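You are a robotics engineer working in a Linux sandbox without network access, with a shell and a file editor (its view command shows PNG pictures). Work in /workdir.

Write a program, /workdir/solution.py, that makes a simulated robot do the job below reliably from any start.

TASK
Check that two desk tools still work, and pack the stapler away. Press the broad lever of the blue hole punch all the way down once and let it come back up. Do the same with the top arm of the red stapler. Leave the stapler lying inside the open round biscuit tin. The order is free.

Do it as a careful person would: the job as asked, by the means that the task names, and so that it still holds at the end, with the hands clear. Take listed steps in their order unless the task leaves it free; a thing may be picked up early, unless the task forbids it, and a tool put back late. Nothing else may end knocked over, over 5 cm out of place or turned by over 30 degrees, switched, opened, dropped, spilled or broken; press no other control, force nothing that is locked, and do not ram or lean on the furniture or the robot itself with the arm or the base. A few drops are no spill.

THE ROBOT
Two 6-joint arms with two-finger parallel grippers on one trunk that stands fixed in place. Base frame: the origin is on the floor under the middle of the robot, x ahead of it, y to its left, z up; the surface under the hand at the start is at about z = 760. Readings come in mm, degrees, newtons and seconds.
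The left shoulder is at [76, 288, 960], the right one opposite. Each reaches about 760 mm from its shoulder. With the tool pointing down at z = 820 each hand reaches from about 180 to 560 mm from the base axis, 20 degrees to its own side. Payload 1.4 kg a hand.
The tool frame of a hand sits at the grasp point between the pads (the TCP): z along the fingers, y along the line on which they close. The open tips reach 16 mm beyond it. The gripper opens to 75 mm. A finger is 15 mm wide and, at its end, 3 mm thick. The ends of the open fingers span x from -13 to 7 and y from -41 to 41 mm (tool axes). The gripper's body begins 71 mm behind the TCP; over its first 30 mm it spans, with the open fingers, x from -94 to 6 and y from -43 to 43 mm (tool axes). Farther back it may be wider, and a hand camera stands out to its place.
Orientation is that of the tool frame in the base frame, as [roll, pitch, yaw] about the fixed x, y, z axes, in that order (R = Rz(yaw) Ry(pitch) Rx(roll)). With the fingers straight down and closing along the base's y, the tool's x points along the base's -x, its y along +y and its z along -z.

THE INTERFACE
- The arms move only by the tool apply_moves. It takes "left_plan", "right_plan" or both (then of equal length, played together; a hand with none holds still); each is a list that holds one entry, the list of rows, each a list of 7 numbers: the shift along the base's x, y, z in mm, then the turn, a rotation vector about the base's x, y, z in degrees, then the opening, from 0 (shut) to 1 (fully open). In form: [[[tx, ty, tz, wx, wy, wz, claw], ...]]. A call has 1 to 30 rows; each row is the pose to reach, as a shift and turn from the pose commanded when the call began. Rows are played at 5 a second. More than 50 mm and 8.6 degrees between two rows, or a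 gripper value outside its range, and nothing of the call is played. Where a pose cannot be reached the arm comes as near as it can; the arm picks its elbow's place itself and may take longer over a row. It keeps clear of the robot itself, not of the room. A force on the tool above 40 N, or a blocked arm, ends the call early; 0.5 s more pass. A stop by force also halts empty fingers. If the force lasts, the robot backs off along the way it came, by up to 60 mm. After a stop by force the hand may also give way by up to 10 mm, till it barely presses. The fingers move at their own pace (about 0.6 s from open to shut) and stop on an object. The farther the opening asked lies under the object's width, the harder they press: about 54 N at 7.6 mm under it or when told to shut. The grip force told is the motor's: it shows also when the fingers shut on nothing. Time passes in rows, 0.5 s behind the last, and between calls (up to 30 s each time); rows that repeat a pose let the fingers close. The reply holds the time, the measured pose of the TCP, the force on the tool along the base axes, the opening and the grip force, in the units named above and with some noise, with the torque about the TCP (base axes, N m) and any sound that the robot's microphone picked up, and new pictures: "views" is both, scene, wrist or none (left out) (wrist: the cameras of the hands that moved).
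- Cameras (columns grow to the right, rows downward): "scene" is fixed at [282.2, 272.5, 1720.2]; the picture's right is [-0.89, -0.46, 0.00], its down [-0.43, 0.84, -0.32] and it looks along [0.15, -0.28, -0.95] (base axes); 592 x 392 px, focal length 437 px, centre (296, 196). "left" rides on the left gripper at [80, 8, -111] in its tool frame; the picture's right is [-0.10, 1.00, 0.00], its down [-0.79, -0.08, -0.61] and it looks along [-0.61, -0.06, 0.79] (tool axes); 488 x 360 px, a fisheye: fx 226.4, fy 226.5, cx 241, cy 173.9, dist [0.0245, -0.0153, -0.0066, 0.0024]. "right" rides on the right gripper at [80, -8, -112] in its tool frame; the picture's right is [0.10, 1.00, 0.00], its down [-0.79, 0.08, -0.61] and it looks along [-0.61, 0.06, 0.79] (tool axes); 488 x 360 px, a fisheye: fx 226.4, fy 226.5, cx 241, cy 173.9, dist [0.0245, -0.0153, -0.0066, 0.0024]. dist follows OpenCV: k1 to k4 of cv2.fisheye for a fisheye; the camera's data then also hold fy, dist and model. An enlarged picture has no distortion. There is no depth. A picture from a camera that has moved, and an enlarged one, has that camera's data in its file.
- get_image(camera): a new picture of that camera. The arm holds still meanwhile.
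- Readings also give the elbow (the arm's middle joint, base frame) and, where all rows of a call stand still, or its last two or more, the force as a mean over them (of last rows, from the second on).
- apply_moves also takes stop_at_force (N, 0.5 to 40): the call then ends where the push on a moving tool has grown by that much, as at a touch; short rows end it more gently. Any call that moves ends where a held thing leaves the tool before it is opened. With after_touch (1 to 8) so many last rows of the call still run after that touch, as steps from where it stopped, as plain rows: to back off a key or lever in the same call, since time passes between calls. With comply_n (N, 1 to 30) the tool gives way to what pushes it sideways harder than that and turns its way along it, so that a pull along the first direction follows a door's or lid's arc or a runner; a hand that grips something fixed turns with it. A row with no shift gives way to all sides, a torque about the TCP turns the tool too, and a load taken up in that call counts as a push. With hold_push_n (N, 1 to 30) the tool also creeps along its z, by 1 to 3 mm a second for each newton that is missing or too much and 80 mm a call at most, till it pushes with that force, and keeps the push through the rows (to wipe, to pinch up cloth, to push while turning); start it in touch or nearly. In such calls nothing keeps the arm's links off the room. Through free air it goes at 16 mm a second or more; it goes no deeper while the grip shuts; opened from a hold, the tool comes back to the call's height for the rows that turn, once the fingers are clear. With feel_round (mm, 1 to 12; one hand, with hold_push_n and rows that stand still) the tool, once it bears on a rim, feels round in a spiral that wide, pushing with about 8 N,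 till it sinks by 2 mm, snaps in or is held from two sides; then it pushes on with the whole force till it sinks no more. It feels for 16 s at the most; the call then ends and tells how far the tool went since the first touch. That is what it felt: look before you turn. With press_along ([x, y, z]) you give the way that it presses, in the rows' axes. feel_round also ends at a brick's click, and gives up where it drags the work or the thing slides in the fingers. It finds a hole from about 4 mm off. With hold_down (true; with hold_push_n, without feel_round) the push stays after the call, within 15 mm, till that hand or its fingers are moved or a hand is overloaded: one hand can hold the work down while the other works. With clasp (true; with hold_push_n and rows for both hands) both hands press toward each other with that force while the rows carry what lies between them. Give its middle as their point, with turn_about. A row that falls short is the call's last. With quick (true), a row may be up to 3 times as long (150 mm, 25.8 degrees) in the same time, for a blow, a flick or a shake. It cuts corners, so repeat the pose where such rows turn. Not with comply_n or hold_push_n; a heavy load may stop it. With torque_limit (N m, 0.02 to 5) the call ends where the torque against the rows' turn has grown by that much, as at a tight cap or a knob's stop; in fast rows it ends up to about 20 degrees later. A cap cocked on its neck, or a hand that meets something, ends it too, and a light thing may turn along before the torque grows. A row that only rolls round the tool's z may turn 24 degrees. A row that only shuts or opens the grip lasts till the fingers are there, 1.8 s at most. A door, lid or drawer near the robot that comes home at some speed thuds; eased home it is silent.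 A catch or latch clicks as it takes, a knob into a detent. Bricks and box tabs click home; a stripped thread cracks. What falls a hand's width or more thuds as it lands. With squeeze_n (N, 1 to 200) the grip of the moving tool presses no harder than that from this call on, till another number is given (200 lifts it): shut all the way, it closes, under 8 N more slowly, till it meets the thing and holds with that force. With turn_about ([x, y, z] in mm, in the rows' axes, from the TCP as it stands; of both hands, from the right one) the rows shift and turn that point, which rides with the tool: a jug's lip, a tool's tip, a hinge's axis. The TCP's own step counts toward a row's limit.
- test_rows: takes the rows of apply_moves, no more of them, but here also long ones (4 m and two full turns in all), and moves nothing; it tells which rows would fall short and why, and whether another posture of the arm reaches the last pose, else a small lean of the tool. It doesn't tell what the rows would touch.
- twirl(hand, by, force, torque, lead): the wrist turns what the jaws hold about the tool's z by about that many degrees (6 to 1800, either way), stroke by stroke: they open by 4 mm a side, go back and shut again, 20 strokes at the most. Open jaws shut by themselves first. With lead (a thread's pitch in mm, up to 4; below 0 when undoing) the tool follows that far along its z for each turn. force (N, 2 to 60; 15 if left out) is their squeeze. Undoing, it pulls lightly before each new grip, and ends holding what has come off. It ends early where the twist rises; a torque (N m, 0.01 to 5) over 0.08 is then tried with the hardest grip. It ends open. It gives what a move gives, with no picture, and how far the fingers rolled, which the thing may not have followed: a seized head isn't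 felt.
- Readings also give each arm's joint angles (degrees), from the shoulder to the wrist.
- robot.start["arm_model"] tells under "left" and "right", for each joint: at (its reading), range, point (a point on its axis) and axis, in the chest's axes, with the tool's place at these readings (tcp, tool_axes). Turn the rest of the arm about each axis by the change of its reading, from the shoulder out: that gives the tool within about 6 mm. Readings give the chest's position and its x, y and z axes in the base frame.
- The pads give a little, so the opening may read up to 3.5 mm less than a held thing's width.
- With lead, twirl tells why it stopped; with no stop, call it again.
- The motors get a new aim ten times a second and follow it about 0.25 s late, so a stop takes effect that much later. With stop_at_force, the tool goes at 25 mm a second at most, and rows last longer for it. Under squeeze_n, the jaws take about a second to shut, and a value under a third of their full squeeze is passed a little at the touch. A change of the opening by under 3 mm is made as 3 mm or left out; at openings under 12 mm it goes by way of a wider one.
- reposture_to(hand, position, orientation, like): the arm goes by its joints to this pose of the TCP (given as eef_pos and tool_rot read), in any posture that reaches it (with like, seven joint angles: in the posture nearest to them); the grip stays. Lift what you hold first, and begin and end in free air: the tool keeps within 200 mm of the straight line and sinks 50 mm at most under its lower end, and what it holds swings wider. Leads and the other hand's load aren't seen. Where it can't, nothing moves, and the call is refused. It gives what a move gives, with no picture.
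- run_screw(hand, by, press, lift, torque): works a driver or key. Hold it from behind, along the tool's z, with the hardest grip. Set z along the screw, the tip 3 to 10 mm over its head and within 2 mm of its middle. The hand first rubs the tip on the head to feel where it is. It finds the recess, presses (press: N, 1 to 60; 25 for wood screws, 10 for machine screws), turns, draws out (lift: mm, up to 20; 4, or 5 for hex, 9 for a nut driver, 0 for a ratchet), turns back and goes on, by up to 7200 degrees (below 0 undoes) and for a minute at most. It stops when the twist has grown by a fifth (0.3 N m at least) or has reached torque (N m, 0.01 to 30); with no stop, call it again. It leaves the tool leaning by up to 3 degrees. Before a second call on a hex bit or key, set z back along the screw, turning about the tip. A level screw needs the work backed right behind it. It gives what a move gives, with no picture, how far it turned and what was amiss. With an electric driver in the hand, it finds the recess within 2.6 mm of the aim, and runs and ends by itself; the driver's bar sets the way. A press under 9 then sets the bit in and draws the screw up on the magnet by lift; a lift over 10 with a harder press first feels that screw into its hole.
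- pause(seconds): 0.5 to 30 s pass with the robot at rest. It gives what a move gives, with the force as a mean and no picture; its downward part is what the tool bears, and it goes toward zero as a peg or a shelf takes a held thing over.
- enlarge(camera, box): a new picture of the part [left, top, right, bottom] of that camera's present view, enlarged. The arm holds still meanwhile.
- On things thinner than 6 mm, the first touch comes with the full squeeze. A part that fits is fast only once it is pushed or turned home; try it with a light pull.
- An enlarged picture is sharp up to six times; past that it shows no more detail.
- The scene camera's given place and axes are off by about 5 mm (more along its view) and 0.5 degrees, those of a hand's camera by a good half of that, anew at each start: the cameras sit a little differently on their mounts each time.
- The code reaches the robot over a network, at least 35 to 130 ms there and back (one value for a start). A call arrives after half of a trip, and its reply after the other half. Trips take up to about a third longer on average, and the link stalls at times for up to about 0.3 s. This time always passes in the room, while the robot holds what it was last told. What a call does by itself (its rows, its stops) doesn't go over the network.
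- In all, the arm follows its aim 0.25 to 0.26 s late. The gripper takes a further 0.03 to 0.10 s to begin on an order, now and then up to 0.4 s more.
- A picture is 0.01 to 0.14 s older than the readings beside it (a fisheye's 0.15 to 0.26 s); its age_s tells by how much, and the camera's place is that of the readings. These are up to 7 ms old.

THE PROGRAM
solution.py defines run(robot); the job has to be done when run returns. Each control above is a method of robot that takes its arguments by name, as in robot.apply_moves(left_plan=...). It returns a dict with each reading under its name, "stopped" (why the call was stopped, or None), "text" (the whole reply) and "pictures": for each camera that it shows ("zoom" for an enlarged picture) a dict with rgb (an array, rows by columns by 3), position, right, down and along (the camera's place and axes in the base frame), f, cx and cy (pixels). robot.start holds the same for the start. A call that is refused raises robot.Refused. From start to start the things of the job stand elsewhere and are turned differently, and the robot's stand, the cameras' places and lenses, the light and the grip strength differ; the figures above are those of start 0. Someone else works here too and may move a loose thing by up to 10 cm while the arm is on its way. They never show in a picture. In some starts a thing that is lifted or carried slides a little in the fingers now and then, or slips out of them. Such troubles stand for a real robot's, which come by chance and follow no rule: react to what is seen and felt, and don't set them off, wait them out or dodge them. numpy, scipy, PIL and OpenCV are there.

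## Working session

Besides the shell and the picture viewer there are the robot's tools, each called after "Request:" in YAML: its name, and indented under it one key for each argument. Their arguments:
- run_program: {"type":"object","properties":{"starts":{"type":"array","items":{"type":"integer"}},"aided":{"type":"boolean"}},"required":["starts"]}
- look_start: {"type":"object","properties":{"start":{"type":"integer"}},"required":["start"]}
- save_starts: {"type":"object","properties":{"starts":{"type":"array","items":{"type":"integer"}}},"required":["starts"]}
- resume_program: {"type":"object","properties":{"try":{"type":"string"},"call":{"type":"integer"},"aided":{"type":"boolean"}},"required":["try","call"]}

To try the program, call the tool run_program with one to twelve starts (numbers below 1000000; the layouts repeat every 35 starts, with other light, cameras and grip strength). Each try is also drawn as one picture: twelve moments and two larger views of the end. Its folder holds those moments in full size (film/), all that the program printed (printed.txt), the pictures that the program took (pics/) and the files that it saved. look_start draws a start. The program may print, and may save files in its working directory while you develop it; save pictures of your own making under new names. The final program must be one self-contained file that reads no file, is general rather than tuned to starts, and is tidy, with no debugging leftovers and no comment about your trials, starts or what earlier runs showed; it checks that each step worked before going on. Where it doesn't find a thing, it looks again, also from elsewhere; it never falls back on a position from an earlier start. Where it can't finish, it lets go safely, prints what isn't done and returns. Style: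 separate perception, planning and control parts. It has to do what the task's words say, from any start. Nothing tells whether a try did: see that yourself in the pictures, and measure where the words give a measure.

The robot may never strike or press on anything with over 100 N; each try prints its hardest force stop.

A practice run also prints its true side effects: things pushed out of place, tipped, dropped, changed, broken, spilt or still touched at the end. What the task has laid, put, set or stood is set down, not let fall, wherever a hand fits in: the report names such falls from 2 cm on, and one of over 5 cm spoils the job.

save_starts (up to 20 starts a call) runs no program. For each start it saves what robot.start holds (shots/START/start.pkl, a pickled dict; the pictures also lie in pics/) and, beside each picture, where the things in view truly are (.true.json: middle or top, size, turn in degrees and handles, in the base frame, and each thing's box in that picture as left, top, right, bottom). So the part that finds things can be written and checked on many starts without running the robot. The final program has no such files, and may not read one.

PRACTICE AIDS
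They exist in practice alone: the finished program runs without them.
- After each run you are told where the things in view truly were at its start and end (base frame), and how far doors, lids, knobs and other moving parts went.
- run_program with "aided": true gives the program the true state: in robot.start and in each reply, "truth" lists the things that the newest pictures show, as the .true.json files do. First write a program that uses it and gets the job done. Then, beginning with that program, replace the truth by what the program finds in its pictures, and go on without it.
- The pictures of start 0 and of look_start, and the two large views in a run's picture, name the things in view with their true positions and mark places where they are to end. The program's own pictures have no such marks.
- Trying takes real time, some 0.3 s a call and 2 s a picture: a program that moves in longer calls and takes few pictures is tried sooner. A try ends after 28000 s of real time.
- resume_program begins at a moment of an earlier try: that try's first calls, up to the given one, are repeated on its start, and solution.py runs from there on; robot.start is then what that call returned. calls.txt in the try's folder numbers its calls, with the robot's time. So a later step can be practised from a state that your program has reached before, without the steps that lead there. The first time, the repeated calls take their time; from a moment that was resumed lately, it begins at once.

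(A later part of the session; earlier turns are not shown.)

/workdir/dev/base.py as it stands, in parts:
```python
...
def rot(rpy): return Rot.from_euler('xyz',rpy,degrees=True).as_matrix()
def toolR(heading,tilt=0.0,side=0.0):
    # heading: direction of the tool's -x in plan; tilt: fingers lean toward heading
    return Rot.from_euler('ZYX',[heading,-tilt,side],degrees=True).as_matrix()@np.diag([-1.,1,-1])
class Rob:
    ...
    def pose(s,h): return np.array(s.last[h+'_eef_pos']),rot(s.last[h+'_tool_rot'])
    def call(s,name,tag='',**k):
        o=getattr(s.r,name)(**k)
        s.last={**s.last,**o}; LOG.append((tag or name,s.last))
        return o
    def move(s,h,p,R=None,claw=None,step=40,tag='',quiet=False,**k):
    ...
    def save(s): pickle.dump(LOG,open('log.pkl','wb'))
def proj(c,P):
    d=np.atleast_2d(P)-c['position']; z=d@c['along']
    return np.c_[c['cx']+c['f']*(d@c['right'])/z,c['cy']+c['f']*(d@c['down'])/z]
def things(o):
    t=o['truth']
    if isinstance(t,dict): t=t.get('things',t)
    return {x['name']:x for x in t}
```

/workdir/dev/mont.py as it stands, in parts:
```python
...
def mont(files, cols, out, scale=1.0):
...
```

```bash
cd /workdir; cat > dev/k.py <<'E'
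import numpy as np
from scipy.spatial.transform import Rotation
def euler(order, *angles):
    angles = np.stack(np.broadcast_arrays(*angles), -1).astype(float)
    flat = Rotation.from_euler(order, angles.reshape(-1, len(order)), degrees=True)
    return flat.as_matrix().reshape(angles.shape[:-1] + (3, 3))
class Kin:
    def __init__(s,y): s.base=np.array([60.,y,960.]); s.sh=20; s.up=264.; s.fo=252.24; s.wr=74.; s.off=np.array([44,0,166.3])
    def fk(s,q):
        q=np.asarray(q,float); a=np.radians(q); c=np.cumsum(a[...,1:4],-1); L=np.array([s.up,s.fo,s.wr])
        r=s.sh+np.sin(c)@L; z=np.cos(c)@L
        R=euler('ZYX',q[...,0],np.degrees(c[...,2]),q[...,4])@euler('Z',q[...,5])
        return s.base+np.stack([r*np.cos(a[...,0]),r*np.sin(a[...,0]),z],-1)+R@s.off,R
    def ik(s,p,R):
        W=p-R@s.off-s.base; a1=np.arctan2(W[...,1],W[...,0]); Q=euler('Z',-np.degrees(a1))@R
        a5=-np.arcsin(Q[...,1,2]); ph=np.arctan2(Q[...,0,2],Q[...,2,2])%(2*np.pi); a6=np.arctan2(Q[...,1,0],Q[...,1,1])
        r=np.hypot(W[...,0],W[...,1])-s.sh-s.wr*np.sin(ph); z=W[...,2]-s.wr*np.cos(ph)
        a3=np.arccos(np.clip((r*r+z*z-s.up**2-s.fo**2)/(2*s.up*s.fo),-1,1))
        a2=np.arctan2(r,z)-np.arctan2(s.fo*np.sin(a3),s.up+s.fo*np.cos(a3))
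        return np.degrees(np.stack([a1,a2,a3,ph-a2-a3,a5,a6],-1))
    def jac(s,q):
        p,R=s.fk(q); P,RR=s.fk(q+np.eye(6)*0.01); h=np.radians(0.01)
        return np.r_[((P-p)/h).T/1000,(Rotation.from_matrix(RR@R.T).as_rotvec()/h).T]
E
cat > dev/stiff.py <<'E'
import sys; sys.path.insert(0,'dev')
from k import *; from base import *
np.set_printoptions(precision=2,suppress=True,linewidth=200)
L=pickle.load(open('runs/003_start0/log.pkl','rb')); K=Kin(-300); T=things(L[0][1])
i=1
for name,head,tilt,adv in(('stapler arm',27,15,10),('hole punch lever',25,20,0)):
    H=np.array(T[name]['handles'][0]); d=H-T[name]['pivot']; d[2]=0; d/=np.linalg.norm(d); H=H+d*adv
    R=toolR(head,tilt); P=H-R[:,2]*16; i+=2
    for dz in range(8,-60,-3):
        o=L[i][1]; i+=1
        q=K.ik(np.array(o['right_eef_pos']),rot(o['right_tool_rot'])); qc=K.ik(P+[0,0,dz],R)
        tau=K.jac(q).T@np.r_[o['right_force'],o['right_wrist_torque']]
        if dz%4==2 or dz==8: print(dz,q,o['right_joint angles'],q-qc,tau,(tau/np.radians(q-qc))[1:4])
    i+=3
E
python3 dev/stiff.py
cat > dev/e3.py <<'E'
def run(robot):
    r=Rob(robot)
    sc=robot.start['pictures']['scene']
    def shot():
        p,R=r.pose('right'); u,v=proj(sc,p-R[:,2]*70)[0]
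        r.call('enlarge','grip',camera='scene',box=[int(u-105),int(v-70),int(u+105),int(v+70)])
    try:
        r.move('right',[420,-200,1000],toolR(15,45),views='none')
        r.move('right',[450,-100,1000],toolR(60,90),views='none'); shot()
        r.move('right',[450,-100,1000],toolR(60,90),claw=0,views='wrist'); shot()
        R=toolR(60,90)@Rot.from_euler('z',90,degrees=True).as_matrix()
        r.move('right',[450,-100,1000],R,views='none'); shot()
        r.move('right',[450,-100,1000],R,claw=1,views='wrist'); shot()
    finally:
        r.save()
E
cat dev/base.py dev/e3.py > solution.py
```

```text
8 [19.14 59.32 33.25 73.14 -1.75 -7.23] [19.2, 59.3, 0.0, 47.1, 59.3, 88.2, -7.2] [-0.05  1.   -2.    1.57  0.27  0.32] [ 0.51 -1.81 -2.29 -1.74 -0.14  0.02] [-103.13   65.66  -63.45]
2 [19.19 58.79 34.39 72.23 -1.8  -7.26] [19.2, 58.7, 0.0, 48.3, 58.4, 88.2, -7.2] [ 0.    0.31 -1.92  1.89  0.22  0.28] [-0.09 -3.36 -3.01 -1.56  0.01 -0.  ] [-612.13   89.76  -47.56]
-10 [19.05 57.95 36.52 70.33 -1.79 -7.28] [19.1, 58.0, 0.0, 50.3, 56.6, 88.2, -7.3] [-0.14 -0.97 -1.68  2.32  0.23  0.26] [-0.34 -3.73 -4.02 -2.48  0.08 -0.01] [220.27 136.76 -61.12]
-22 [19.19 57.66 38.13 68.5  -1.77 -7.33] [19.2, 57.7, 0.0, 51.8, 54.8, 88.2, -7.3] [ 0.   -1.85 -1.69  2.7   0.25  0.22] [-0.01 -4.79 -3.43 -1.11  0.05  0.03] [148.19 115.96 -23.48]
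-34 [19.19 57.56 39.3  67.04 -1.82 -7.31] [19.2, 57.6, 0.0, 53.0, 53.3, 88.2, -7.3] [ 0.01 -2.67 -1.91  3.35  0.2   0.24] [ 0.1  -5.72 -3.68 -0.83 -0.04 -0.02] [122.49 110.23 -14.28]
-46 [19.14 57.64 39.81 66.35 -1.85 -7.35] [19.2, 57.7, 0.0, 53.5, 52.6, 88.2, -7.3] [-0.04 -3.44 -2.56  4.67  0.17  0.2 ] [ 0.4  -6.42 -3.53 -0.18 -0.1   0.09] [106.87  78.92  -2.26]
-58 [19.18 57.52 40.96 64.9  -1.79 -7.3 ] [19.2, 57.5, 0.0, 54.7, 51.1, 88.2, -7.3] [-0.   -4.51 -2.37  5.13  0.23  0.25] [ 0.11 -7.22 -3.87 -0.13 -0.03  0.03] [91.77 93.79 -1.49]
8 [34.28 55.15 37.88 67.09  3.04  8.63] [34.3, 55.2, 0.0, 51.6, 53.4, 93.0, 8.6] [-0.2  -0.29  0.2  -0.04 -0.18 -0.29] [-0.03 -3.08 -3.99 -2.85  0.05  0.02] [  606.7  -1115.97  3753.6 ]
2 [34.29 55.16 38.11 66.95  3.03  8.65] [34.3, 55.2, 0.0, 51.8, 53.2, 93.0, 8.6] [-0.18 -0.43 -0.67  1.07 -0.19 -0.27] [ 0.25 -2.97 -3.02 -1.73 -0.12  0.06] [399.03 256.96 -92.8 ]
-10 [34.41 54.86 39.36 65.9   3.05  8.66] [34.4, 54.9, 0.0, 53.0, 52.3, 93.1, 8.7] [-0.06 -1.11 -1.43  2.42 -0.17 -0.26] [-0.18 -4.1  -3.41 -1.49  0.05  0.01] [211.01 136.41 -35.39]
-22 [34.51 54.3  41.58 64.15  3.1   8.75] [34.5, 54.2, 0.0, 55.5, 50.3, 93.1, 8.7] [ 0.03 -2.22 -0.95  2.94 -0.12 -0.17] [-0.13 -4.24 -2.48 -0.31  0.11 -0.03] [109.67 149.77  -6.02]
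-34 [34.46 54.08 42.76 63.18  3.08  8.69] [34.4, 54.0, 0.0, 56.6, 49.3, 93.1, 8.7] [-0.02 -3.1  -1.27  4.15 -0.14 -0.22] [ 0.23 -5.28 -3.68 -1.01 -0.03  0.05] [ 97.53 165.95 -13.97]
-46 [34.46 54.13 43.38 62.59  2.97  8.71] [34.5, 54.1, 0.0, 57.2, 48.8, 93.0, 8.7] [-0.01 -3.84 -1.94  5.64 -0.25 -0.21] [ 0.57 -6.05 -3.4  -0.26 -0.14  0.04] [ 90.3  100.14  -2.69]
-58 [34.59 54.19 44.53 61.5   2.97  8.73] [34.6, 54.2, 0.0, 58.2, 47.8, 93.0, 8.8] [ 0.11 -4.68 -1.89  6.53 -0.26 -0.18] [ 0.5  -7.69 -4.23 -0.22 -0.09 -0.01] [ 94.23 128.02  -1.93]
```

Request:
run_program:
  starts: [18]
  aided: true

```text
start 18: the program ran to its end; ended at 10 s after 9 calls; force stops 0; side effects: none; picture: runs/004_start18/film.png
truly, at the start (base frame, mm): hole punch lever middle [480.0, -100.0, 818.0], turned to -0.0 degrees (shut 0.0, open 16.0); stapler arm middle [523.0, -306.0, 801.0], turned to -0.0 degrees (shut 0.0, open 9.0); stapler middle [523.0, -304.0, 776.0], turned -86.0 degrees; biscuit tin middle [474.0, 123.0, 802.0], turned -161.0 degrees; lid middle [470.0, 380.0, 777.0], turned -90.0 degrees; hole punch middle [490.0, -100.0, 779.0], turned -90.0 degrees
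truly, at the end (base frame, mm): hole punch lever middle [480.0, -100.0, 818.0], turned to -0.0 degrees (shut 0.0, open 16.0); stapler arm middle [523.0, -306.0, 801.0], turned to -0.0 degrees (shut 0.0, open 9.0); stapler middle [523.0, -304.0, 776.0], turned -86.0 degrees; biscuit tin middle [474.0, 123.0, 802.0], turned -161.0 degrees; hole punch middle [490.0, -100.0, 779.0], turned -90.0 degrees; lid middle [470.0, 380.0, 777.0], turned -90.0 degrees; eraser middle [680.0, -90.0, 766.0], turned -65.0 degrees; pencil middle [735.0, -75.0, 764.0], turned -96.0 degrees; grey board middle [695.0, -255.0, 761.0], turned -4.0 degrees; bone folder middle [705.0, 102.0, 763.0], turned -78.0 degrees
truly, parts that move: hole punch lever turns from 0 (shut) to 16 (open) degrees: -0 at the start, -0 to -0 on the way, -0 at the end; stapler arm turns from 0 (shut) to 9 (open) degrees: -0 at the start, -0 to -0 on the way, -0 at the end
 right t 1.8 cmd [ 420. -200. 1000.] err [-0.3  0.5 -0.6] [-0.2  0.5 -0.2] F [3.4, 2.4, 2.8] op 75.0 None
 right t 3.9 cmd [ 450. -100. 1000.] err [0.6 1.2 4.2] [-0.3 -0.5 -0.2] F [-1.6, 0.2, 2.5] op 75.0 None
 right t 5.2 cmd [ 450. -100. 1000.] err [0.4 0.8 3.1] [ 0.  -0.4 -0.1] F [-0.8, 0.9, 1.5] op 0.0 None
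 right t 8.2 cmd [ 450. -100. 1000.] err [-0.8  0.4  0.9] [-0.1 -0.2 -0.1] F [-2.5, 1.0, 2.0] op 0.0 None
 right t 9.4 cmd [ 450. -100. 1000.] err [-0.9  0.5  0.2] [-0.1  0.1 -0.1] F [-1.7, 0.7, 1.9] op 75.0 None
```

```bash
cd /workdir; cat > dev/grip.py <<'E'
import sys; sys.path.insert(0,'dev')
from base import *; import cv2; from mont import mont
L=pickle.load(open('runs/004_start18/log.pkl','rb')); ims=[]
for k,o in enumerate([o for t,o in L if t=='grip']):
    c=o['pictures']['zoom']; im=(255*(c['rgb'][...,::-1]/255.)**0.6).astype(np.uint8).copy(); p=np.array(o['right_eef_pos']); R=rot(o['right_tool_rot'])
    for a in range(-100,121,20):
        for z in range(-200,21,20):
            u,v=proj(c,p+R@([0,a,z] if k<2 else [a,0,z]))[0]
            cv2.circle(im,(int(u),int(v)),2 if a==0 or z%100==0 else 1,(0,255,0) if a>=0 else (255,255,0),-1)
    ims.append(im)
mont(ims,2,'dev/m1.png',1.3)
E
python3 dev/grip.py
```

```text
(no output)
```

View /workdir/dev/m1.png

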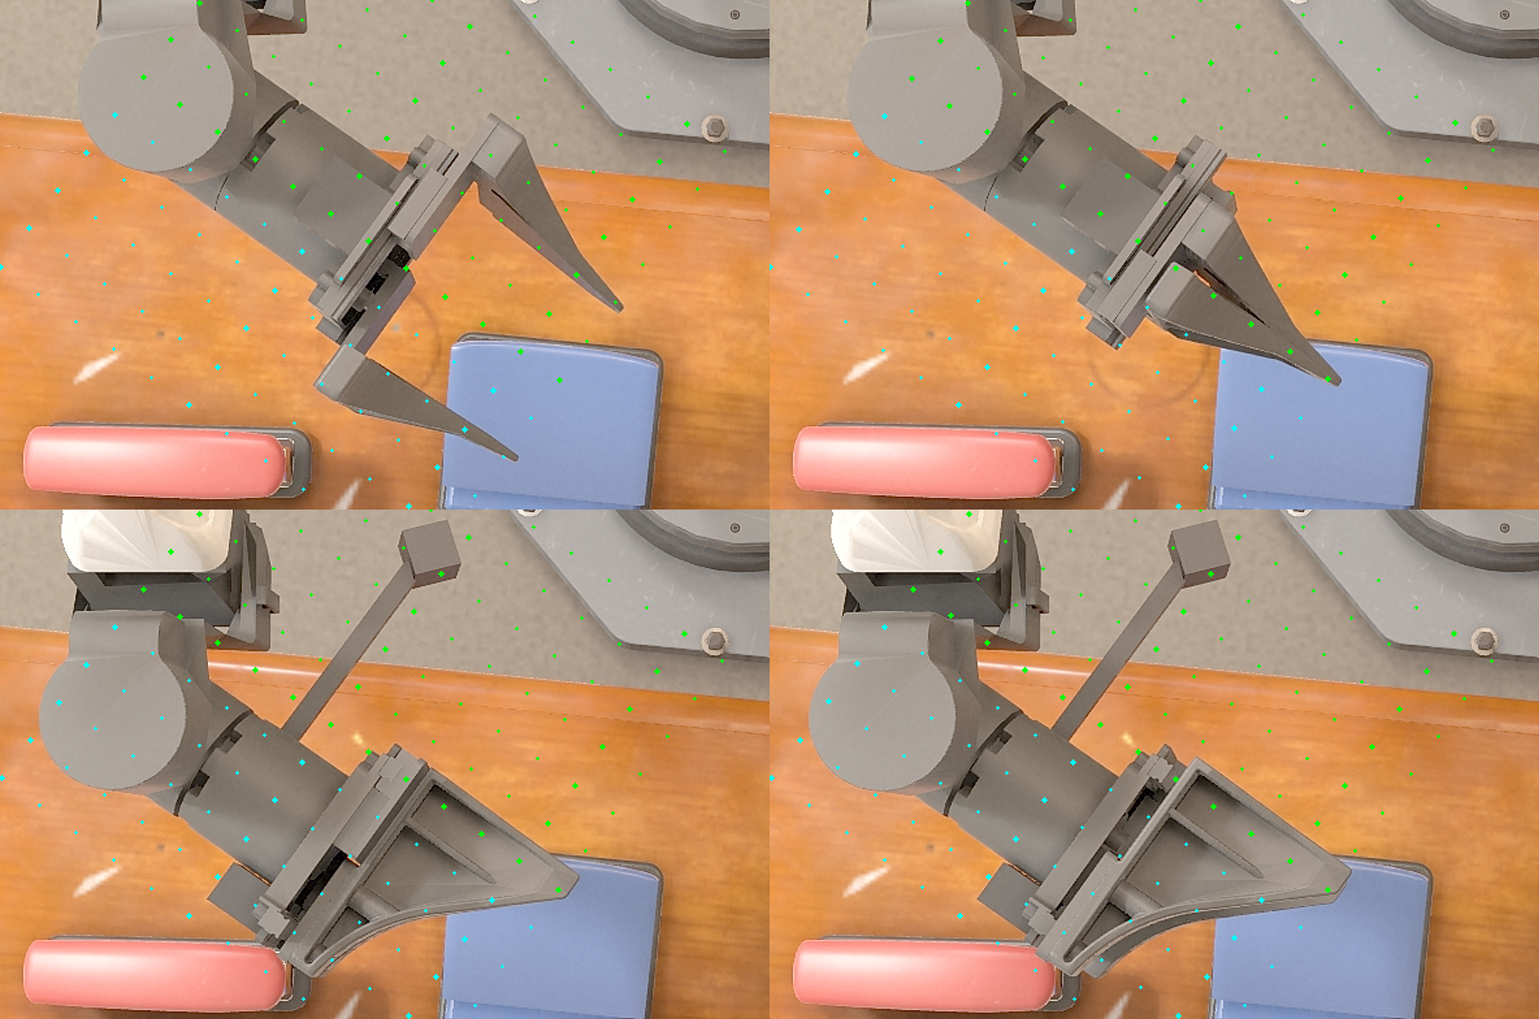

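```bash
cd /workdir; cat > dev/col.py <<'E'
import sys; sys.path.insert(0,'dev')
from base import *; import cv2,json; from mont import mont
ims=[]
for s in range(20):
    st=pickle.load(open(f'shots/{s}/start.pkl','rb')); c=st['pictures']['scene']
    T={t['name']:t for t in json.load(open(f'shots/{s}/pics/000_scene.true.json'))['things']}
    f=cv2.GaussianBlur(c['rgb'].astype(np.float32)/255,(0,0),0.8); hsv=cv2.cvtColor(f,cv2.COLOR_RGB2HSV)
    h=(hsv[...,0]+90)%360-90; S=hsv[...,1]; V=hsv[...,2]
    out=[]
    P=np.array(T['hole punch']['centre']); tin=np.array(T['biscuit tin']['centre'])
    for p in (np.array(T['stapler arm']['centre'])+[0,0,8],T['hole punch lever']['centre'],[P[0]-110,P[1]-60,760],[P[0]+100,P[1],760],[tin[0],tin[1],765],[P[0]-20,P[1]+440,778]):
        u,v=proj(c,p)[0].astype(int)
        if 0<=v<392 and 0<=u<592: out.append('%4.0f %.2f %.2f'%(h[v,u],S[v,u],V[v,u]))
    print(s,' | '.join(out))
    im=c['rgb'][...,::-1].copy()//2
    im[(h>8)&(h<36)&(S>0.55)]=(0,120,200); im[(h<8)&(h>-25)&(S>0.35)&(V>0.15)]=(255,0,255); im[(h>200)&(h<250)&(S>0.3)&(V>0.12)]=(255,255,0)
    ims.append(im)
mont(ims,4,'dev/m1.png',0.7)
E
python3 dev/col.py
```

```text
0    5 0.61 0.60 |  223 0.43 0.45 |   22 0.83 0.49 |   20 0.79 0.54 |   34 0.22 0.50 |   39 0.25 0.87
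1    3 0.60 0.88 |  223 0.49 0.63 |   22 0.80 0.68 |   21 0.76 0.53 |   33 0.21 0.51 |   23 0.06 0.22
2    5 0.63 0.56 |  223 0.47 0.53 |   23 0.79 0.52 |   21 0.79 0.45 |   38 0.23 0.51
3    2 0.58 0.72 |  224 0.49 0.63 |   22 0.74 0.74 |   21 0.71 0.62 |   36 0.12 0.56 |  206 0.04 0.29
4    4 0.59 0.78 |  221 0.44 0.47 |   22 0.83 0.54 |   21 0.80 0.44 |   37 0.27 0.41 |   39 0.32 0.78
5    2 0.57 0.74 |  222 0.47 0.53 |   23 0.77 0.67 |   21 0.72 0.52 |   42 0.14 0.47 |  205 0.06 0.89
6    5 0.51 0.96 |  223 0.39 0.66 |   22 0.84 0.74 |   20 0.78 0.69 |   33 0.23 0.87
7    3 0.59 0.82 |  222 0.45 0.54 |   23 0.79 0.69 |   22 0.76 0.52 |   37 0.20 0.49 |   43 0.01 0.17
8    2 0.57 0.72 |  221 0.53 0.61 |   24 0.76 0.63 |   21 0.76 0.52 |   45 0.17 0.58 |   53 0.15 0.86
9    4 0.60 0.63 |  222 0.49 0.57 |   23 0.79 0.62 |   22 0.78 0.52 |   37 0.25 0.48 |   40 0.28 0.83
10    5 0.64 0.68 |  224 0.40 0.40 |   24 0.85 0.56 |   21 0.79 0.46 |   41 0.22 0.41 |   38 0.24 0.19
11    3 0.59 0.75 |  223 0.52 0.59 |   22 0.78 0.59 |   21 0.75 0.52 |   36 0.20 0.49 |   43 0.20 0.82
12    4 0.57 0.90 |  222 0.45 0.67 |   24 0.75 0.80 |   21 0.79 0.68 |   34 0.31 0.78 |   46 0.21 0.97
13    2 0.58 0.91 |  225 0.45 0.58 |   21 0.77 0.72 |   19 0.75 0.57 |   33 0.20 0.50 |   37 0.16 0.78
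14    5 0.67 0.87 |  225 0.33 0.51 |   22 0.84 0.76 |   20 0.80 0.61 |   32 0.31 0.62 |   27 0.24 0.25
15    5 0.63 0.88 |  220 0.37 0.52 |   22 0.83 0.62 |   22 0.77 0.60 |   39 0.24 0.54 |   40 0.18 1.00
16    3 0.52 0.74 |  226 0.41 0.51 |   21 0.78 0.73 |   20 0.75 0.62 |   26 0.24 0.56 |   22 0.24 0.14
17    6 0.65 0.83 |  225 0.35 0.45 |   22 0.83 0.73 |   21 0.79 0.57 |   34 0.31 0.49 |   33 0.23 0.26
18    7 0.36 0.99 |  223 0.41 0.68 |   21 0.81 0.75 |   20 0.77 0.69 |   30 0.32 0.74 |   37 0.25 0.98
19    6 0.67 0.67 |  224 0.36 0.41 |   23 0.83 0.61 |   20 0.81 0.51 |   32 0.28 0.39 |   36 0.41 0.20
```

View /workdir/dev/m1.png

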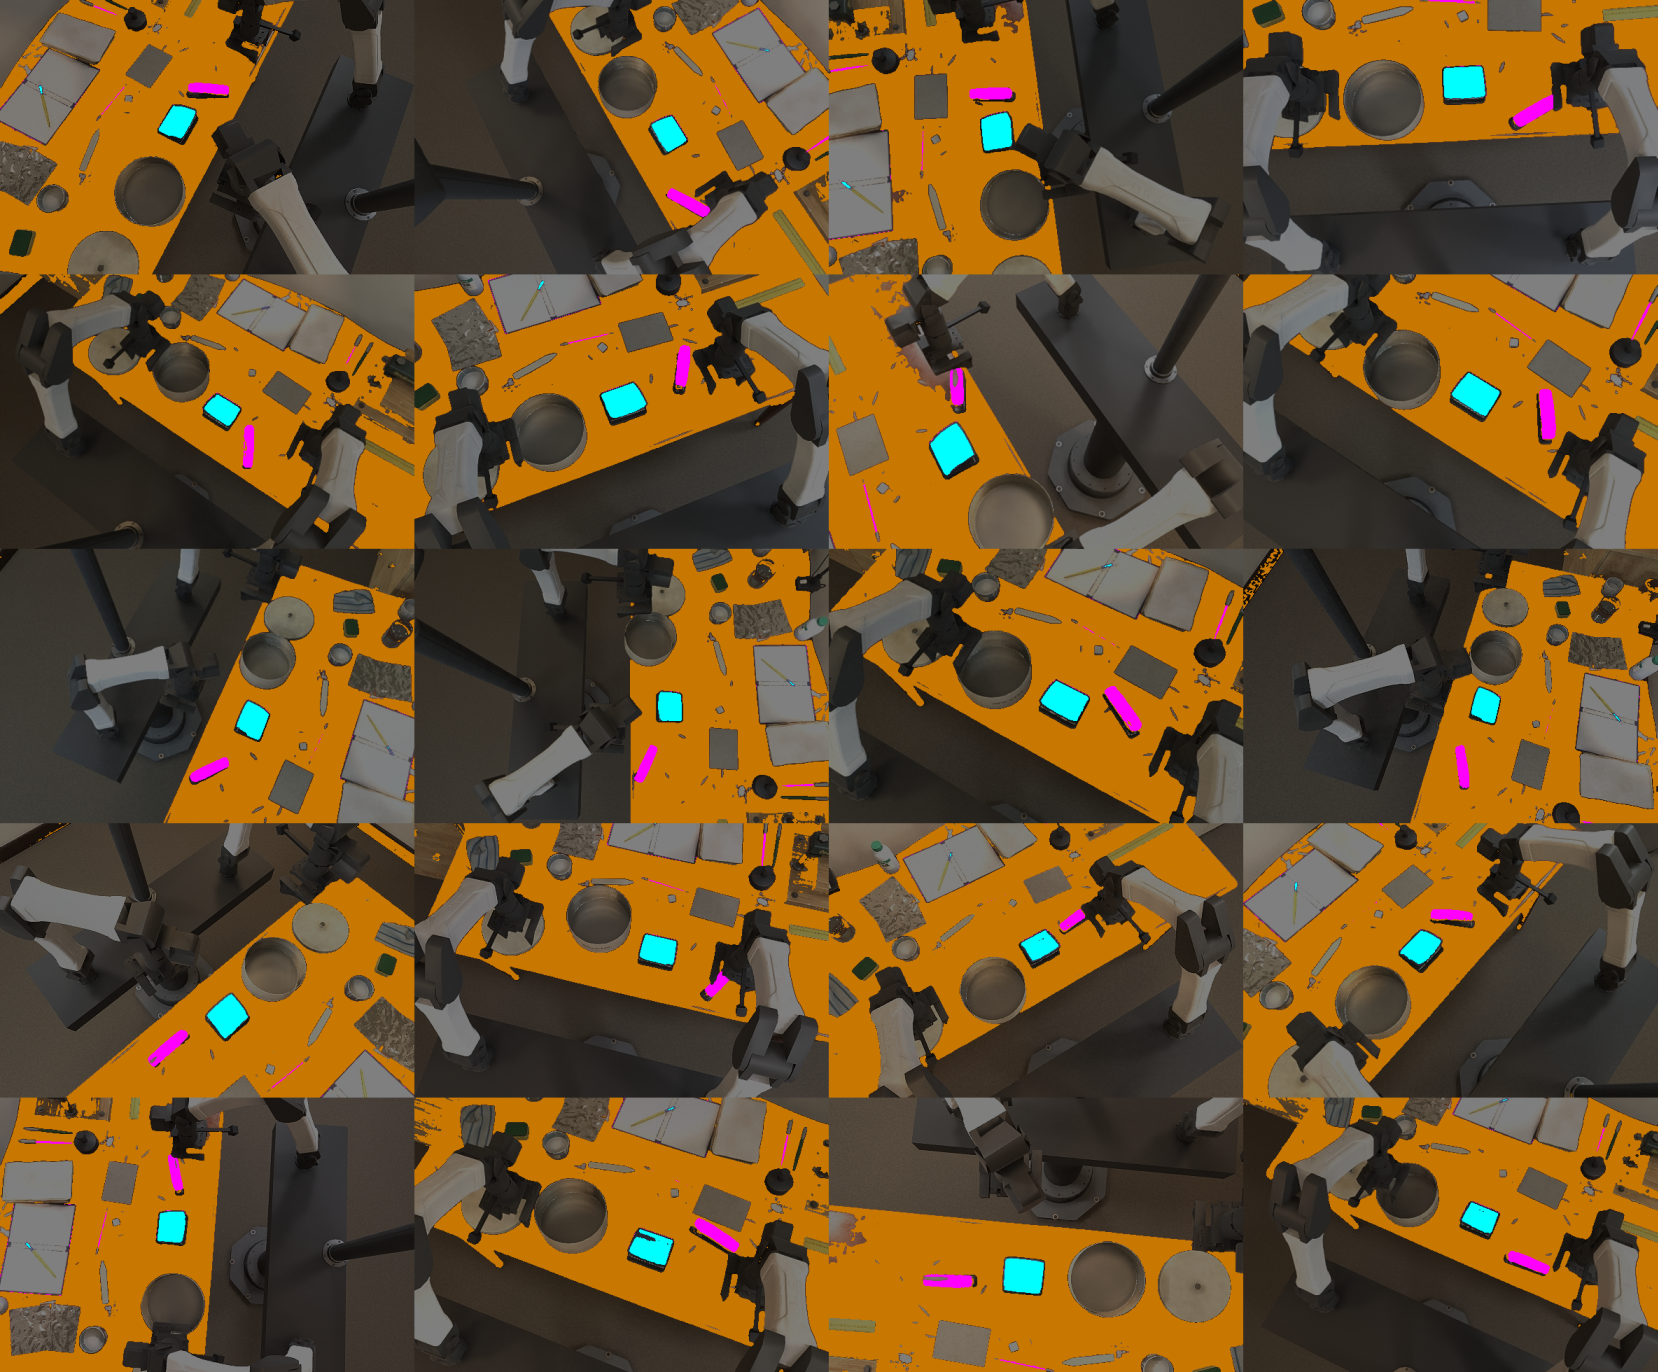

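```bash
cd /workdir; mkdir -p src; cat > src/a_common.py <<'E'
"""Test the hole punch and the stapler, and leave the stapler in the biscuit tin.

The scene camera finds the things; a hand's camera then finds them again from
close by, relative to the fingers, just before each touch. Where no single arm
reaches both the stapler and the tin, one arm sets it down for the other.
Lengths are in mm, angles in degrees, forces in N; poses are 4 x 4 matrices.
"""
from dataclasses import dataclass

import cv2
import numpy as np
from scipy import ndimage
from scipy.optimize import least_squares
from scipy.spatial.transform import Rotation

HANDS = ("left", "right")
TABLE_Z = 760.0
FULL_OPENING = 75.0
TIN_RADIUS, TIN_HEIGHT, TIN_FLOOR = 97.5, 85.0, 2.0


class Trouble(Exception):
    """A step of the job did not work."""


# =============================================================================
# Geometry
# =============================================================================

def euler(order, *angles):
    angles = np.stack(np.broadcast_arrays(*angles), -1).astype(float)
    turns = Rotation.from_euler(order, angles.reshape(-1, len(order)), degrees=True)
    return turns.as_matrix().reshape(angles.shape[:-1] + (3, 3))


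def turn_matrix(vector):
    vector = np.asarray(vector, float)
    turns = Rotation.from_rotvec(vector.reshape(-1, 3), degrees=True)
    return turns.as_matrix().reshape(vector.shape[:-1] + (3, 3))


def turn_between(start, end):
    """The rotation vector, about the base axes, from one pose to another."""
    turn = end[..., :3, :3] @ np.swapaxes(start[..., :3, :3], -1, -2)
    return Rotation.from_matrix(turn).as_rotvec(degrees=True)


def make_pose(position, rotation=np.eye(3)):
    position = np.asarray(position, float)
    pose = np.zeros(np.broadcast_shapes(position.shape[:-1], rotation.shape[:-2]) + (4, 4))
    pose[..., :3, :3], pose[..., :3, 3], pose[..., 3, 3] = rotation, position, 1.0
    return pose


def table_pose(x, y, yaw=0.0, height=0.0):
    position = np.stack(np.broadcast_arrays(x, y, TABLE_Z + height), -1)
    return make_pose(position, euler("Z", yaw))


def tool_pose(position, heading, tilt):
    """Fingers down, then leant by `tilt` toward `heading`; they close across it."""
    return make_pose(position, euler("ZY", heading, 180.0 - np.asarray(tilt)))


def place_of(pose):
    return pose[..., :3, 3]


def yaw_of(pose):
    return np.degrees(np.arctan2(pose[..., 1, 0], pose[..., 0, 0]))


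def wrapped(angle):
    return (angle + 180.0) % 360.0 - 180.0


def shifted(pose, shift):
    return make_pose(place_of(pose) + shift, pose[..., :3, :3])


def raised(pose, height):
    return shifted(pose, np.multiply.outer(height, [0.0, 0.0, 1.0]))


def turned(pose, vector):
    return make_pose(place_of(pose), turn_matrix(vector) @ pose[..., :3, :3])


def transform(pose, points):
    return np.asarray(points) @ np.swapaxes(pose[..., :3, :3], -1, -2) + pose[..., None, :3, 3]


def distance(one, other):
    return np.linalg.norm(place_of(one) - place_of(other), axis=-1)


def between(start, end, count=25):
    """Poses on the straight way from one pose to another, both included."""
    share = np.linspace(0.0, 1.0, count)[:, None]
    line = shifted(start, share * (place_of(end) - place_of(start)))
    return turned(line, share * turn_between(start, end))


def unit(vectors):
    return vectors / (np.linalg.norm(vectors, axis=-1, keepdims=True) + 1e-9)


E
cat > src/c1_chain.py <<'E'
# =============================================================================
# Planning
# =============================================================================

class Chain:
    """Closed-form kinematics of an arm.

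    Its six angles are the shoulder's swivel, the upper arm's lean from upright,
    the bends of elbow and wrist, and the tool's swing and roll.
    """

    MARGINS = np.array([5.0, 5.0, 0.0, 3.0, 8.0, 6.0])
    LEAST_BEND = 17.0
    STIFFNESS = np.array([80.0, 80.0, 80.0, 10.0, 10.0, 10.0]) * 1000  # N mm / rad
    LEANS = np.arange(0.0, 61.0, 1.5)

    def __init__(self, model, chest):
        moving = [0, 1, 3, 4, 5, 6]
        points = np.array(model["point"])[moving] + chest
        axes = np.array(model["axis"])[moving]
        tool = make_pose(np.add(model["tcp"], chest), np.array(model["tool_axes"]).T)
        wrist = points[5] + axes[5] * (axes[5] @ (points[4] - points[5]))
        self.base = np.append(points[0, :2], points[1, 2])
        self.shoulder = np.linalg.norm(points[1] - self.base)
        self.links = np.linalg.norm(np.diff([*points[1:4], wrist], axis=0), axis=1)
        self.tool_offset = (place_of(tool) - wrist) @ tool[:3, :3]

        angles = self.angles(tool)
        frame = euler("ZY", angles[0], angles[1:4].sum())
        own_axes = [[0, 0, 1], *[frame[:, 1]] * 3, frame[:, 0], tool[:3, 2]]
        signs = np.sign((axes * own_axes).sum(1))
        spans = (np.array(model["range"]) - np.array(model["at"])[:, None])[moving]
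        low, high = np.sort(angles[:, None] + signs[:, None] * spans).T
        self.low, self.high = low + self.MARGINS, high - self.MARGINS
        self.low[2] = self.LEAST_BEND

    def pose(self, angles):
        angles = np.asarray(angles, float)
        swivel, slopes = angles[..., 0], np.cumsum(angles[..., 1:4], -1)
        out = self.shoulder + np.sin(np.radians(slopes)) @ self.links
        wrist = np.stack([out * np.cos(np.radians(swivel)), out * np.sin(np.radians(swivel)),
                          np.cos(np.radians(slopes)) @ self.links], -1)
        rotation = euler("ZYX", swivel, slopes[..., 2], angles[..., 4]) @ euler("Z", angles[..., 5])
        return make_pose(self.base + wrist + rotation @ self.tool_offset, rotation)

    def angles(self, pose):
        """The elbow-up posture for a pose; the elbow is straight where it is too far."""
        upper, fore, drop = self.links
        wrist = place_of(pose) - pose[..., :3, :3] @ self.tool_offset - self.base
        swivel = np.arctan2(wrist[..., 1], wrist[..., 0])
        cos, sin = np.cos(swivel)[..., None], np.sin(swivel)[..., None]
        outward = cos * pose[..., 0, :3] + sin * pose[..., 1, :3]
        across = cos * pose[..., 1, :3] - sin * pose[..., 0, :3]
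        slope = np.arctan2(outward[..., 2], pose[..., 2, 2]) % (2 * np.pi)
        out = np.hypot(wrist[..., 0], wrist[..., 1]) - self.shoulder - drop * np.sin(slope)
        up = wrist[..., 2] - drop * np.cos(slope)
        bend = np.arccos(np.clip((out**2 + up**2 - upper**2 - fore**2) / (2 * upper * fore), -1, 1))
        lean = np.arctan2(out, up) - np.arctan2(fore * np.sin(bend), upper + fore * np.cos(bend))
        swing = -np.arcsin(np.clip(across[..., 2], -1, 1))
        roll = np.arctan2(across[..., 0], across[..., 1])
        return np.degrees(np.stack([swivel, lean, bend, slope - lean - bend, swing, roll], -1))

    def slack(self, pose):
        """Degrees left to the nearest joint limit; below zero where out of reach."""
        angles = self.angles(pose)
        return np.minimum(angles - self.low, self.high - angles).min(-1)

    def bearing(self, position):
        offset = position - self.base
        return np.degrees(np.arctan2(offset[..., 1], offset[..., 0]))

    def leant(self, pose, lean):
        """The pose with its fingers leant away from the shoulder, which adds reach."""
        axis = unit(np.cross(place_of(pose) - self.base, [0.0, 0.0, 1.0]))
        return turned(pose, axis * np.asarray(lean)[..., None])

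    def needed_lean(self, pose):
        """The least lean that brings a pose within reach; infinite if none does."""
        fits = self.slack(self.leant(pose[..., None, :, :], self.LEANS)) >= 0
        return np.where(fits.any(-1), self.LEANS[fits.argmax(-1)], np.inf)

    def within_reach(self, pose):
        lean = self.needed_lean(pose)
        if not np.isfinite(lean).all():
            raise Trouble("a pose is out of reach")
        return self.leant(pose, lean)

    def joint_way(self, start, end):
        return self.pose(np.linspace(self.angles(start), self.angles(end), 40))

    def pushing(self, pose, force):
        """The aim with which the soft joints, held at `pose`, exert `force` at the fingertip."""
        angles, nudge = self.angles(pose), 0.01
        tips = transform(self.pose(angles + nudge * np.eye(7, 6)), [FINGERTIP])[:, 0]
        levers = (tips[:6] - tips[6]) / np.radians(nudge)
        return self.pose(angles + np.degrees(np.asarray(force) @ levers.T / self.STIFFNESS))


FINGERTIP = np.array([0.0, 0.0, 15.0])


E
cat > src/d1_arm.py <<'E'
# =============================================================================
# Control
# =============================================================================

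ROWS_PER_SECOND = 5
ROWS_PER_CALL = 22
TRAVEL_Z = TABLE_Z + 170.0
FAST, STEADY, GENTLE = 210.0, 110.0, 50.0  # mm/s


class Arm:
    """Moves one arm, and keeps its last command and readings."""

    def __init__(self, robot, hand):
        self.robot, self.hand = robot, hand
        self.chain = Chain(robot.start["arm_model"][hand], np.array(robot.start["chest position"]))
        self.reply = robot.start
        self.aim = self.pose
        self.aimed_opening = min(self.opening, FULL_OPENING)

    @property
    def pose(self):
        rotation = euler("xyz", *self.reply[f"{self.hand}_tool_rot"])
        return make_pose(self.reply[f"{self.hand}_eef_pos"], rotation)

    @property
    def opening(self):
        return self.reply[f"{self.hand}_opening"]

    @property
    def upward_force(self):
        return self.reply[f"{self.hand}_force"][2]

    def play(self, poses, openings=None, **options):
        """Command one row for each pose. Returns whether all of them were played."""
        if openings is None:
            openings = np.full(len(poses), self.aimed_opening)
        for first in range(0, len(poses), ROWS_PER_CALL):
            part = slice(first, first + ROWS_PER_CALL)
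            rows = np.column_stack([place_of(poses[part]) - place_of(self.aim),
                                    turn_between(self.aim, poses[part]),
                                    openings[part] / FULL_OPENING])
            self.reply = self.robot.apply_moves(**{f"{self.hand}_plan": [rows.tolist()]}, **options)
            self.aim, self.aimed_opening = poses[part][-1], openings[part][-1]
            if self.reply["stopped"] or "out of reach" in self.reply["text"]:
                self.aim = self.pose
                return False
        return True

    def follow(self, way, speed):
        """Go along closely spaced poses, starting and ending softly."""
        way = np.concatenate([[self.aim], way])
        turns = turn_between(way[:-1], way[1:])
        shifts = np.diff(place_of(way), axis=0)
        lengths = np.maximum(np.linalg.norm(shifts, axis=1) * ROWS_PER_SECOND / speed,
                             np.linalg.norm(turns, axis=1) / min(8.0, speed / 15.0)) + 1e-6
        marks = np.concatenate([[0.0], np.cumsum(lengths)])
        paces = np.array([0.4, *[1.0] * int(marks[-1]), 0.5, 0.15])
        stations = np.interp(np.cumsum(paces) / paces.sum() * marks[-1], marks, np.arange(len(way)))
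        index = np.minimum(stations.astype(int), len(way) - 2)
        share = (stations - index)[:, None]
        return self.play(turned(shifted(way[index], share * shifts[index]), share * turns[index]))

    def line_to(self, pose, speed=STEADY):
        return self.follow(self.chain.within_reach(between(self.aim, pose)[1:]), speed)

    def travel_to(self, pose, speed=FAST):
        """Go up, over everything on the table, and down to a pose."""
        ends = [self.chain.within_reach(between(end, raised(end, max(0.0, TRAVEL_Z - end[2, 3]))))
                for end in (self.aim, pose)]
        across = self.chain.joint_way(ends[0][-1], ends[1][-1])
        return self.follow(np.concatenate([ends[0], across, ends[1][::-1]]), speed)

    def set_opening(self, opening, rows=4, **options):
        self.play(np.array([self.aim] * rows), np.full(rows, float(opening)), **options)

    def park(self):
        """Fold the arm to its own side, out of the scene camera's view of the work."""
        rest = self.chain.pose([np.sign(self.chain.base[1]) * 40.0, 0.0, 92.0, 70.0, 0.0, 0.0])
        if distance(self.aim, rest) > 30.0:
            self.travel_to(rest)


E
cat > dev/tap.py <<'E'
import pickle, time
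LOG=[]
class Tap:
    """Development only: records every call."""
    def __init__(s,robot):
        s._r=robot; s.start=robot.start; s.Refused=robot.Refused; s.last=dict(robot.start); s.tag=''; s.T={}
        s._note('start',{},robot.start)
    def _note(s,name,k,o):
        for t in o.get('truth') or []: s.T[t['name']]=t
        s.last={**s.last,'pictures':{},**o}; s.last.pop('arm_model',None)
        LOG.append(dict(name=name,args=k,tag=s.tag,o=s.last,T=dict(s.T)))
        extra=[l for l in o['text'].split('\n') if name=='apply_moves' and not l.startswith(('t:','left_','right_','chest','left joints','right joints'))]
        if extra or o.get('stopped'): print('   [call %d t=%s]'%(len(LOG)-1,o.get('t')),o.get('stopped'),extra)
    def __getattr__(s,name):
        f=getattr(s._r,name)
        def g(**k):
            o=f(**k); s._note(name,k,o); return o
        return g
    def save(s): pickle.dump(LOG,open('log.pkl','wb'))
E
cat > dev/e4.py <<'E'
def run(robot):
    r=Tap(robot)
    try:
        A={h:Arm(r,h) for h in HANDS}
        for a in A.values(): a.park()
        r.tag='scene'; sc=r.get_image(camera='scene')['pictures']['scene']
        for n,half in(('stapler',110),('hole punch',110),('biscuit tin',150)):
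            d=np.array(r.T[n]['centre'])-sc['position']; z=d@sc['along']; u=sc['cx']+sc['f']*d@sc['right']/z; v=sc['cy']+sc['f']*d@sc['down']/z; h=half*sc['f']/z
            r.tag=n; r.enlarge(camera='scene',box=[max(0,int(u-h)),max(0,int(v-h)),min(592,int(u+h)),min(392,int(v+h))])
        a=A['right']
        def shot(a,P,tag):
            if a.chain.needed_lean(P)>25: return
            r.tag='move'; a.travel_to(P); a.set_opening(75,1); r.tag=tag; r.get_image(camera=a.hand)
            print(tag,(place_of(a.pose)-place_of(a.aim)).round(1),turn_between(a.aim,a.pose).round(1),r.T[tag]['centre'],r.T[tag]['yaw'],r.last['t'])
        for dh,tilt,back in((0,10,0),(70,20,30),(-50,10,20)):
            H=np.array(r.T['hole punch lever']['handles'][0]); b=a.chain.bearing(H)+dh
            shot(a,tool_pose(H+[-back*np.cos(np.radians(b)),-back*np.sin(np.radians(b)),60],b,tilt),'hole punch')
        for dh,tilt,z in((0,0,75),(0,30,75),(90,20,85),(45,10,90),(135,10,90),(90,-10,85)):
            S=np.array(r.T['stapler']['centre']); b=a.chain.bearing(S); h=b+wrapped(2*(r.T['stapler']['yaw']+dh-b))/2
            shot(a,tool_pose(S+[0,0,z],h,tilt),'stapler')
        a.park(); a=A['left']
        for dh,tilt,z in((0,10,110),(-40,15,130)):
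            S=np.array(r.T['biscuit tin']['centre']); b=a.chain.bearing(S)
            shot(a,tool_pose(S+[0,0,z],b+dh,tilt),'biscuit tin')
        a.park()
    finally:
        r.save()
E
cat src/a_common.py src/c1_chain.py src/d1_arm.py dev/tap.py dev/e4.py > solution.py
python3 - <<'E'
import solution as S, pickle, numpy as np
st=pickle.load(open('shots/0/start.pkl','rb'))
for h in S.HANDS:
    c=S.Chain(st['arm_model'][h],np.array(st['chest position'])); print(c.base,c.shoulder,c.links,c.tool_offset,c.low.round(1),c.high.round(1))
    P=c.pose([np.sign(c.base[1])*40,0,92,70,0,0]); print(P[:3,3],c.slack(P))
P=S.tool_pose([547,-130,822],27,15); Q=c.pushing(P,[0,0,-33]); print(Q[:3,3]-P[:3,3],S.turn_between(P,Q),c.angles(P),c.angles(Q))
E
```

```text
[ 60.  300.  960.1] 19.983242980057064 [264.00064394 252.22920132  73.99814501] [ 4.39614678e+01 -3.38179224e-02  1.66288807e+02] [-168.   -83.    17.   -71.2  -80.  -112. ] [143.  113.  161.2  98.8  80.  112. ]
[293.2835762  495.70401658 973.18665985] 28.756873255895
[  60.  -300.   960.1] 20.0 [263.99232943 252.22537541  73.98679309] [ 4.40586425e+01 -1.25484398e-02  1.66305979e+02] [-143.   -83.    17.   -71.2  -80.  -112. ] [168.  113.  161.2  98.8  80.  112. ]
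[ 293.19426117 -495.68959937  973.14291458] 28.778452723335647
[ -89.23318503  -31.45428319 -114.75472136] [-7.56977892e+00  2.13794271e+01 -6.78771984e-03] [19.23696019 58.89238336 38.15348848 68.08548493 -2.003489   -7.50158535] [19.23696019 70.70141664 44.62013681 72.4895397  -1.90083032 -7.50115943]
```

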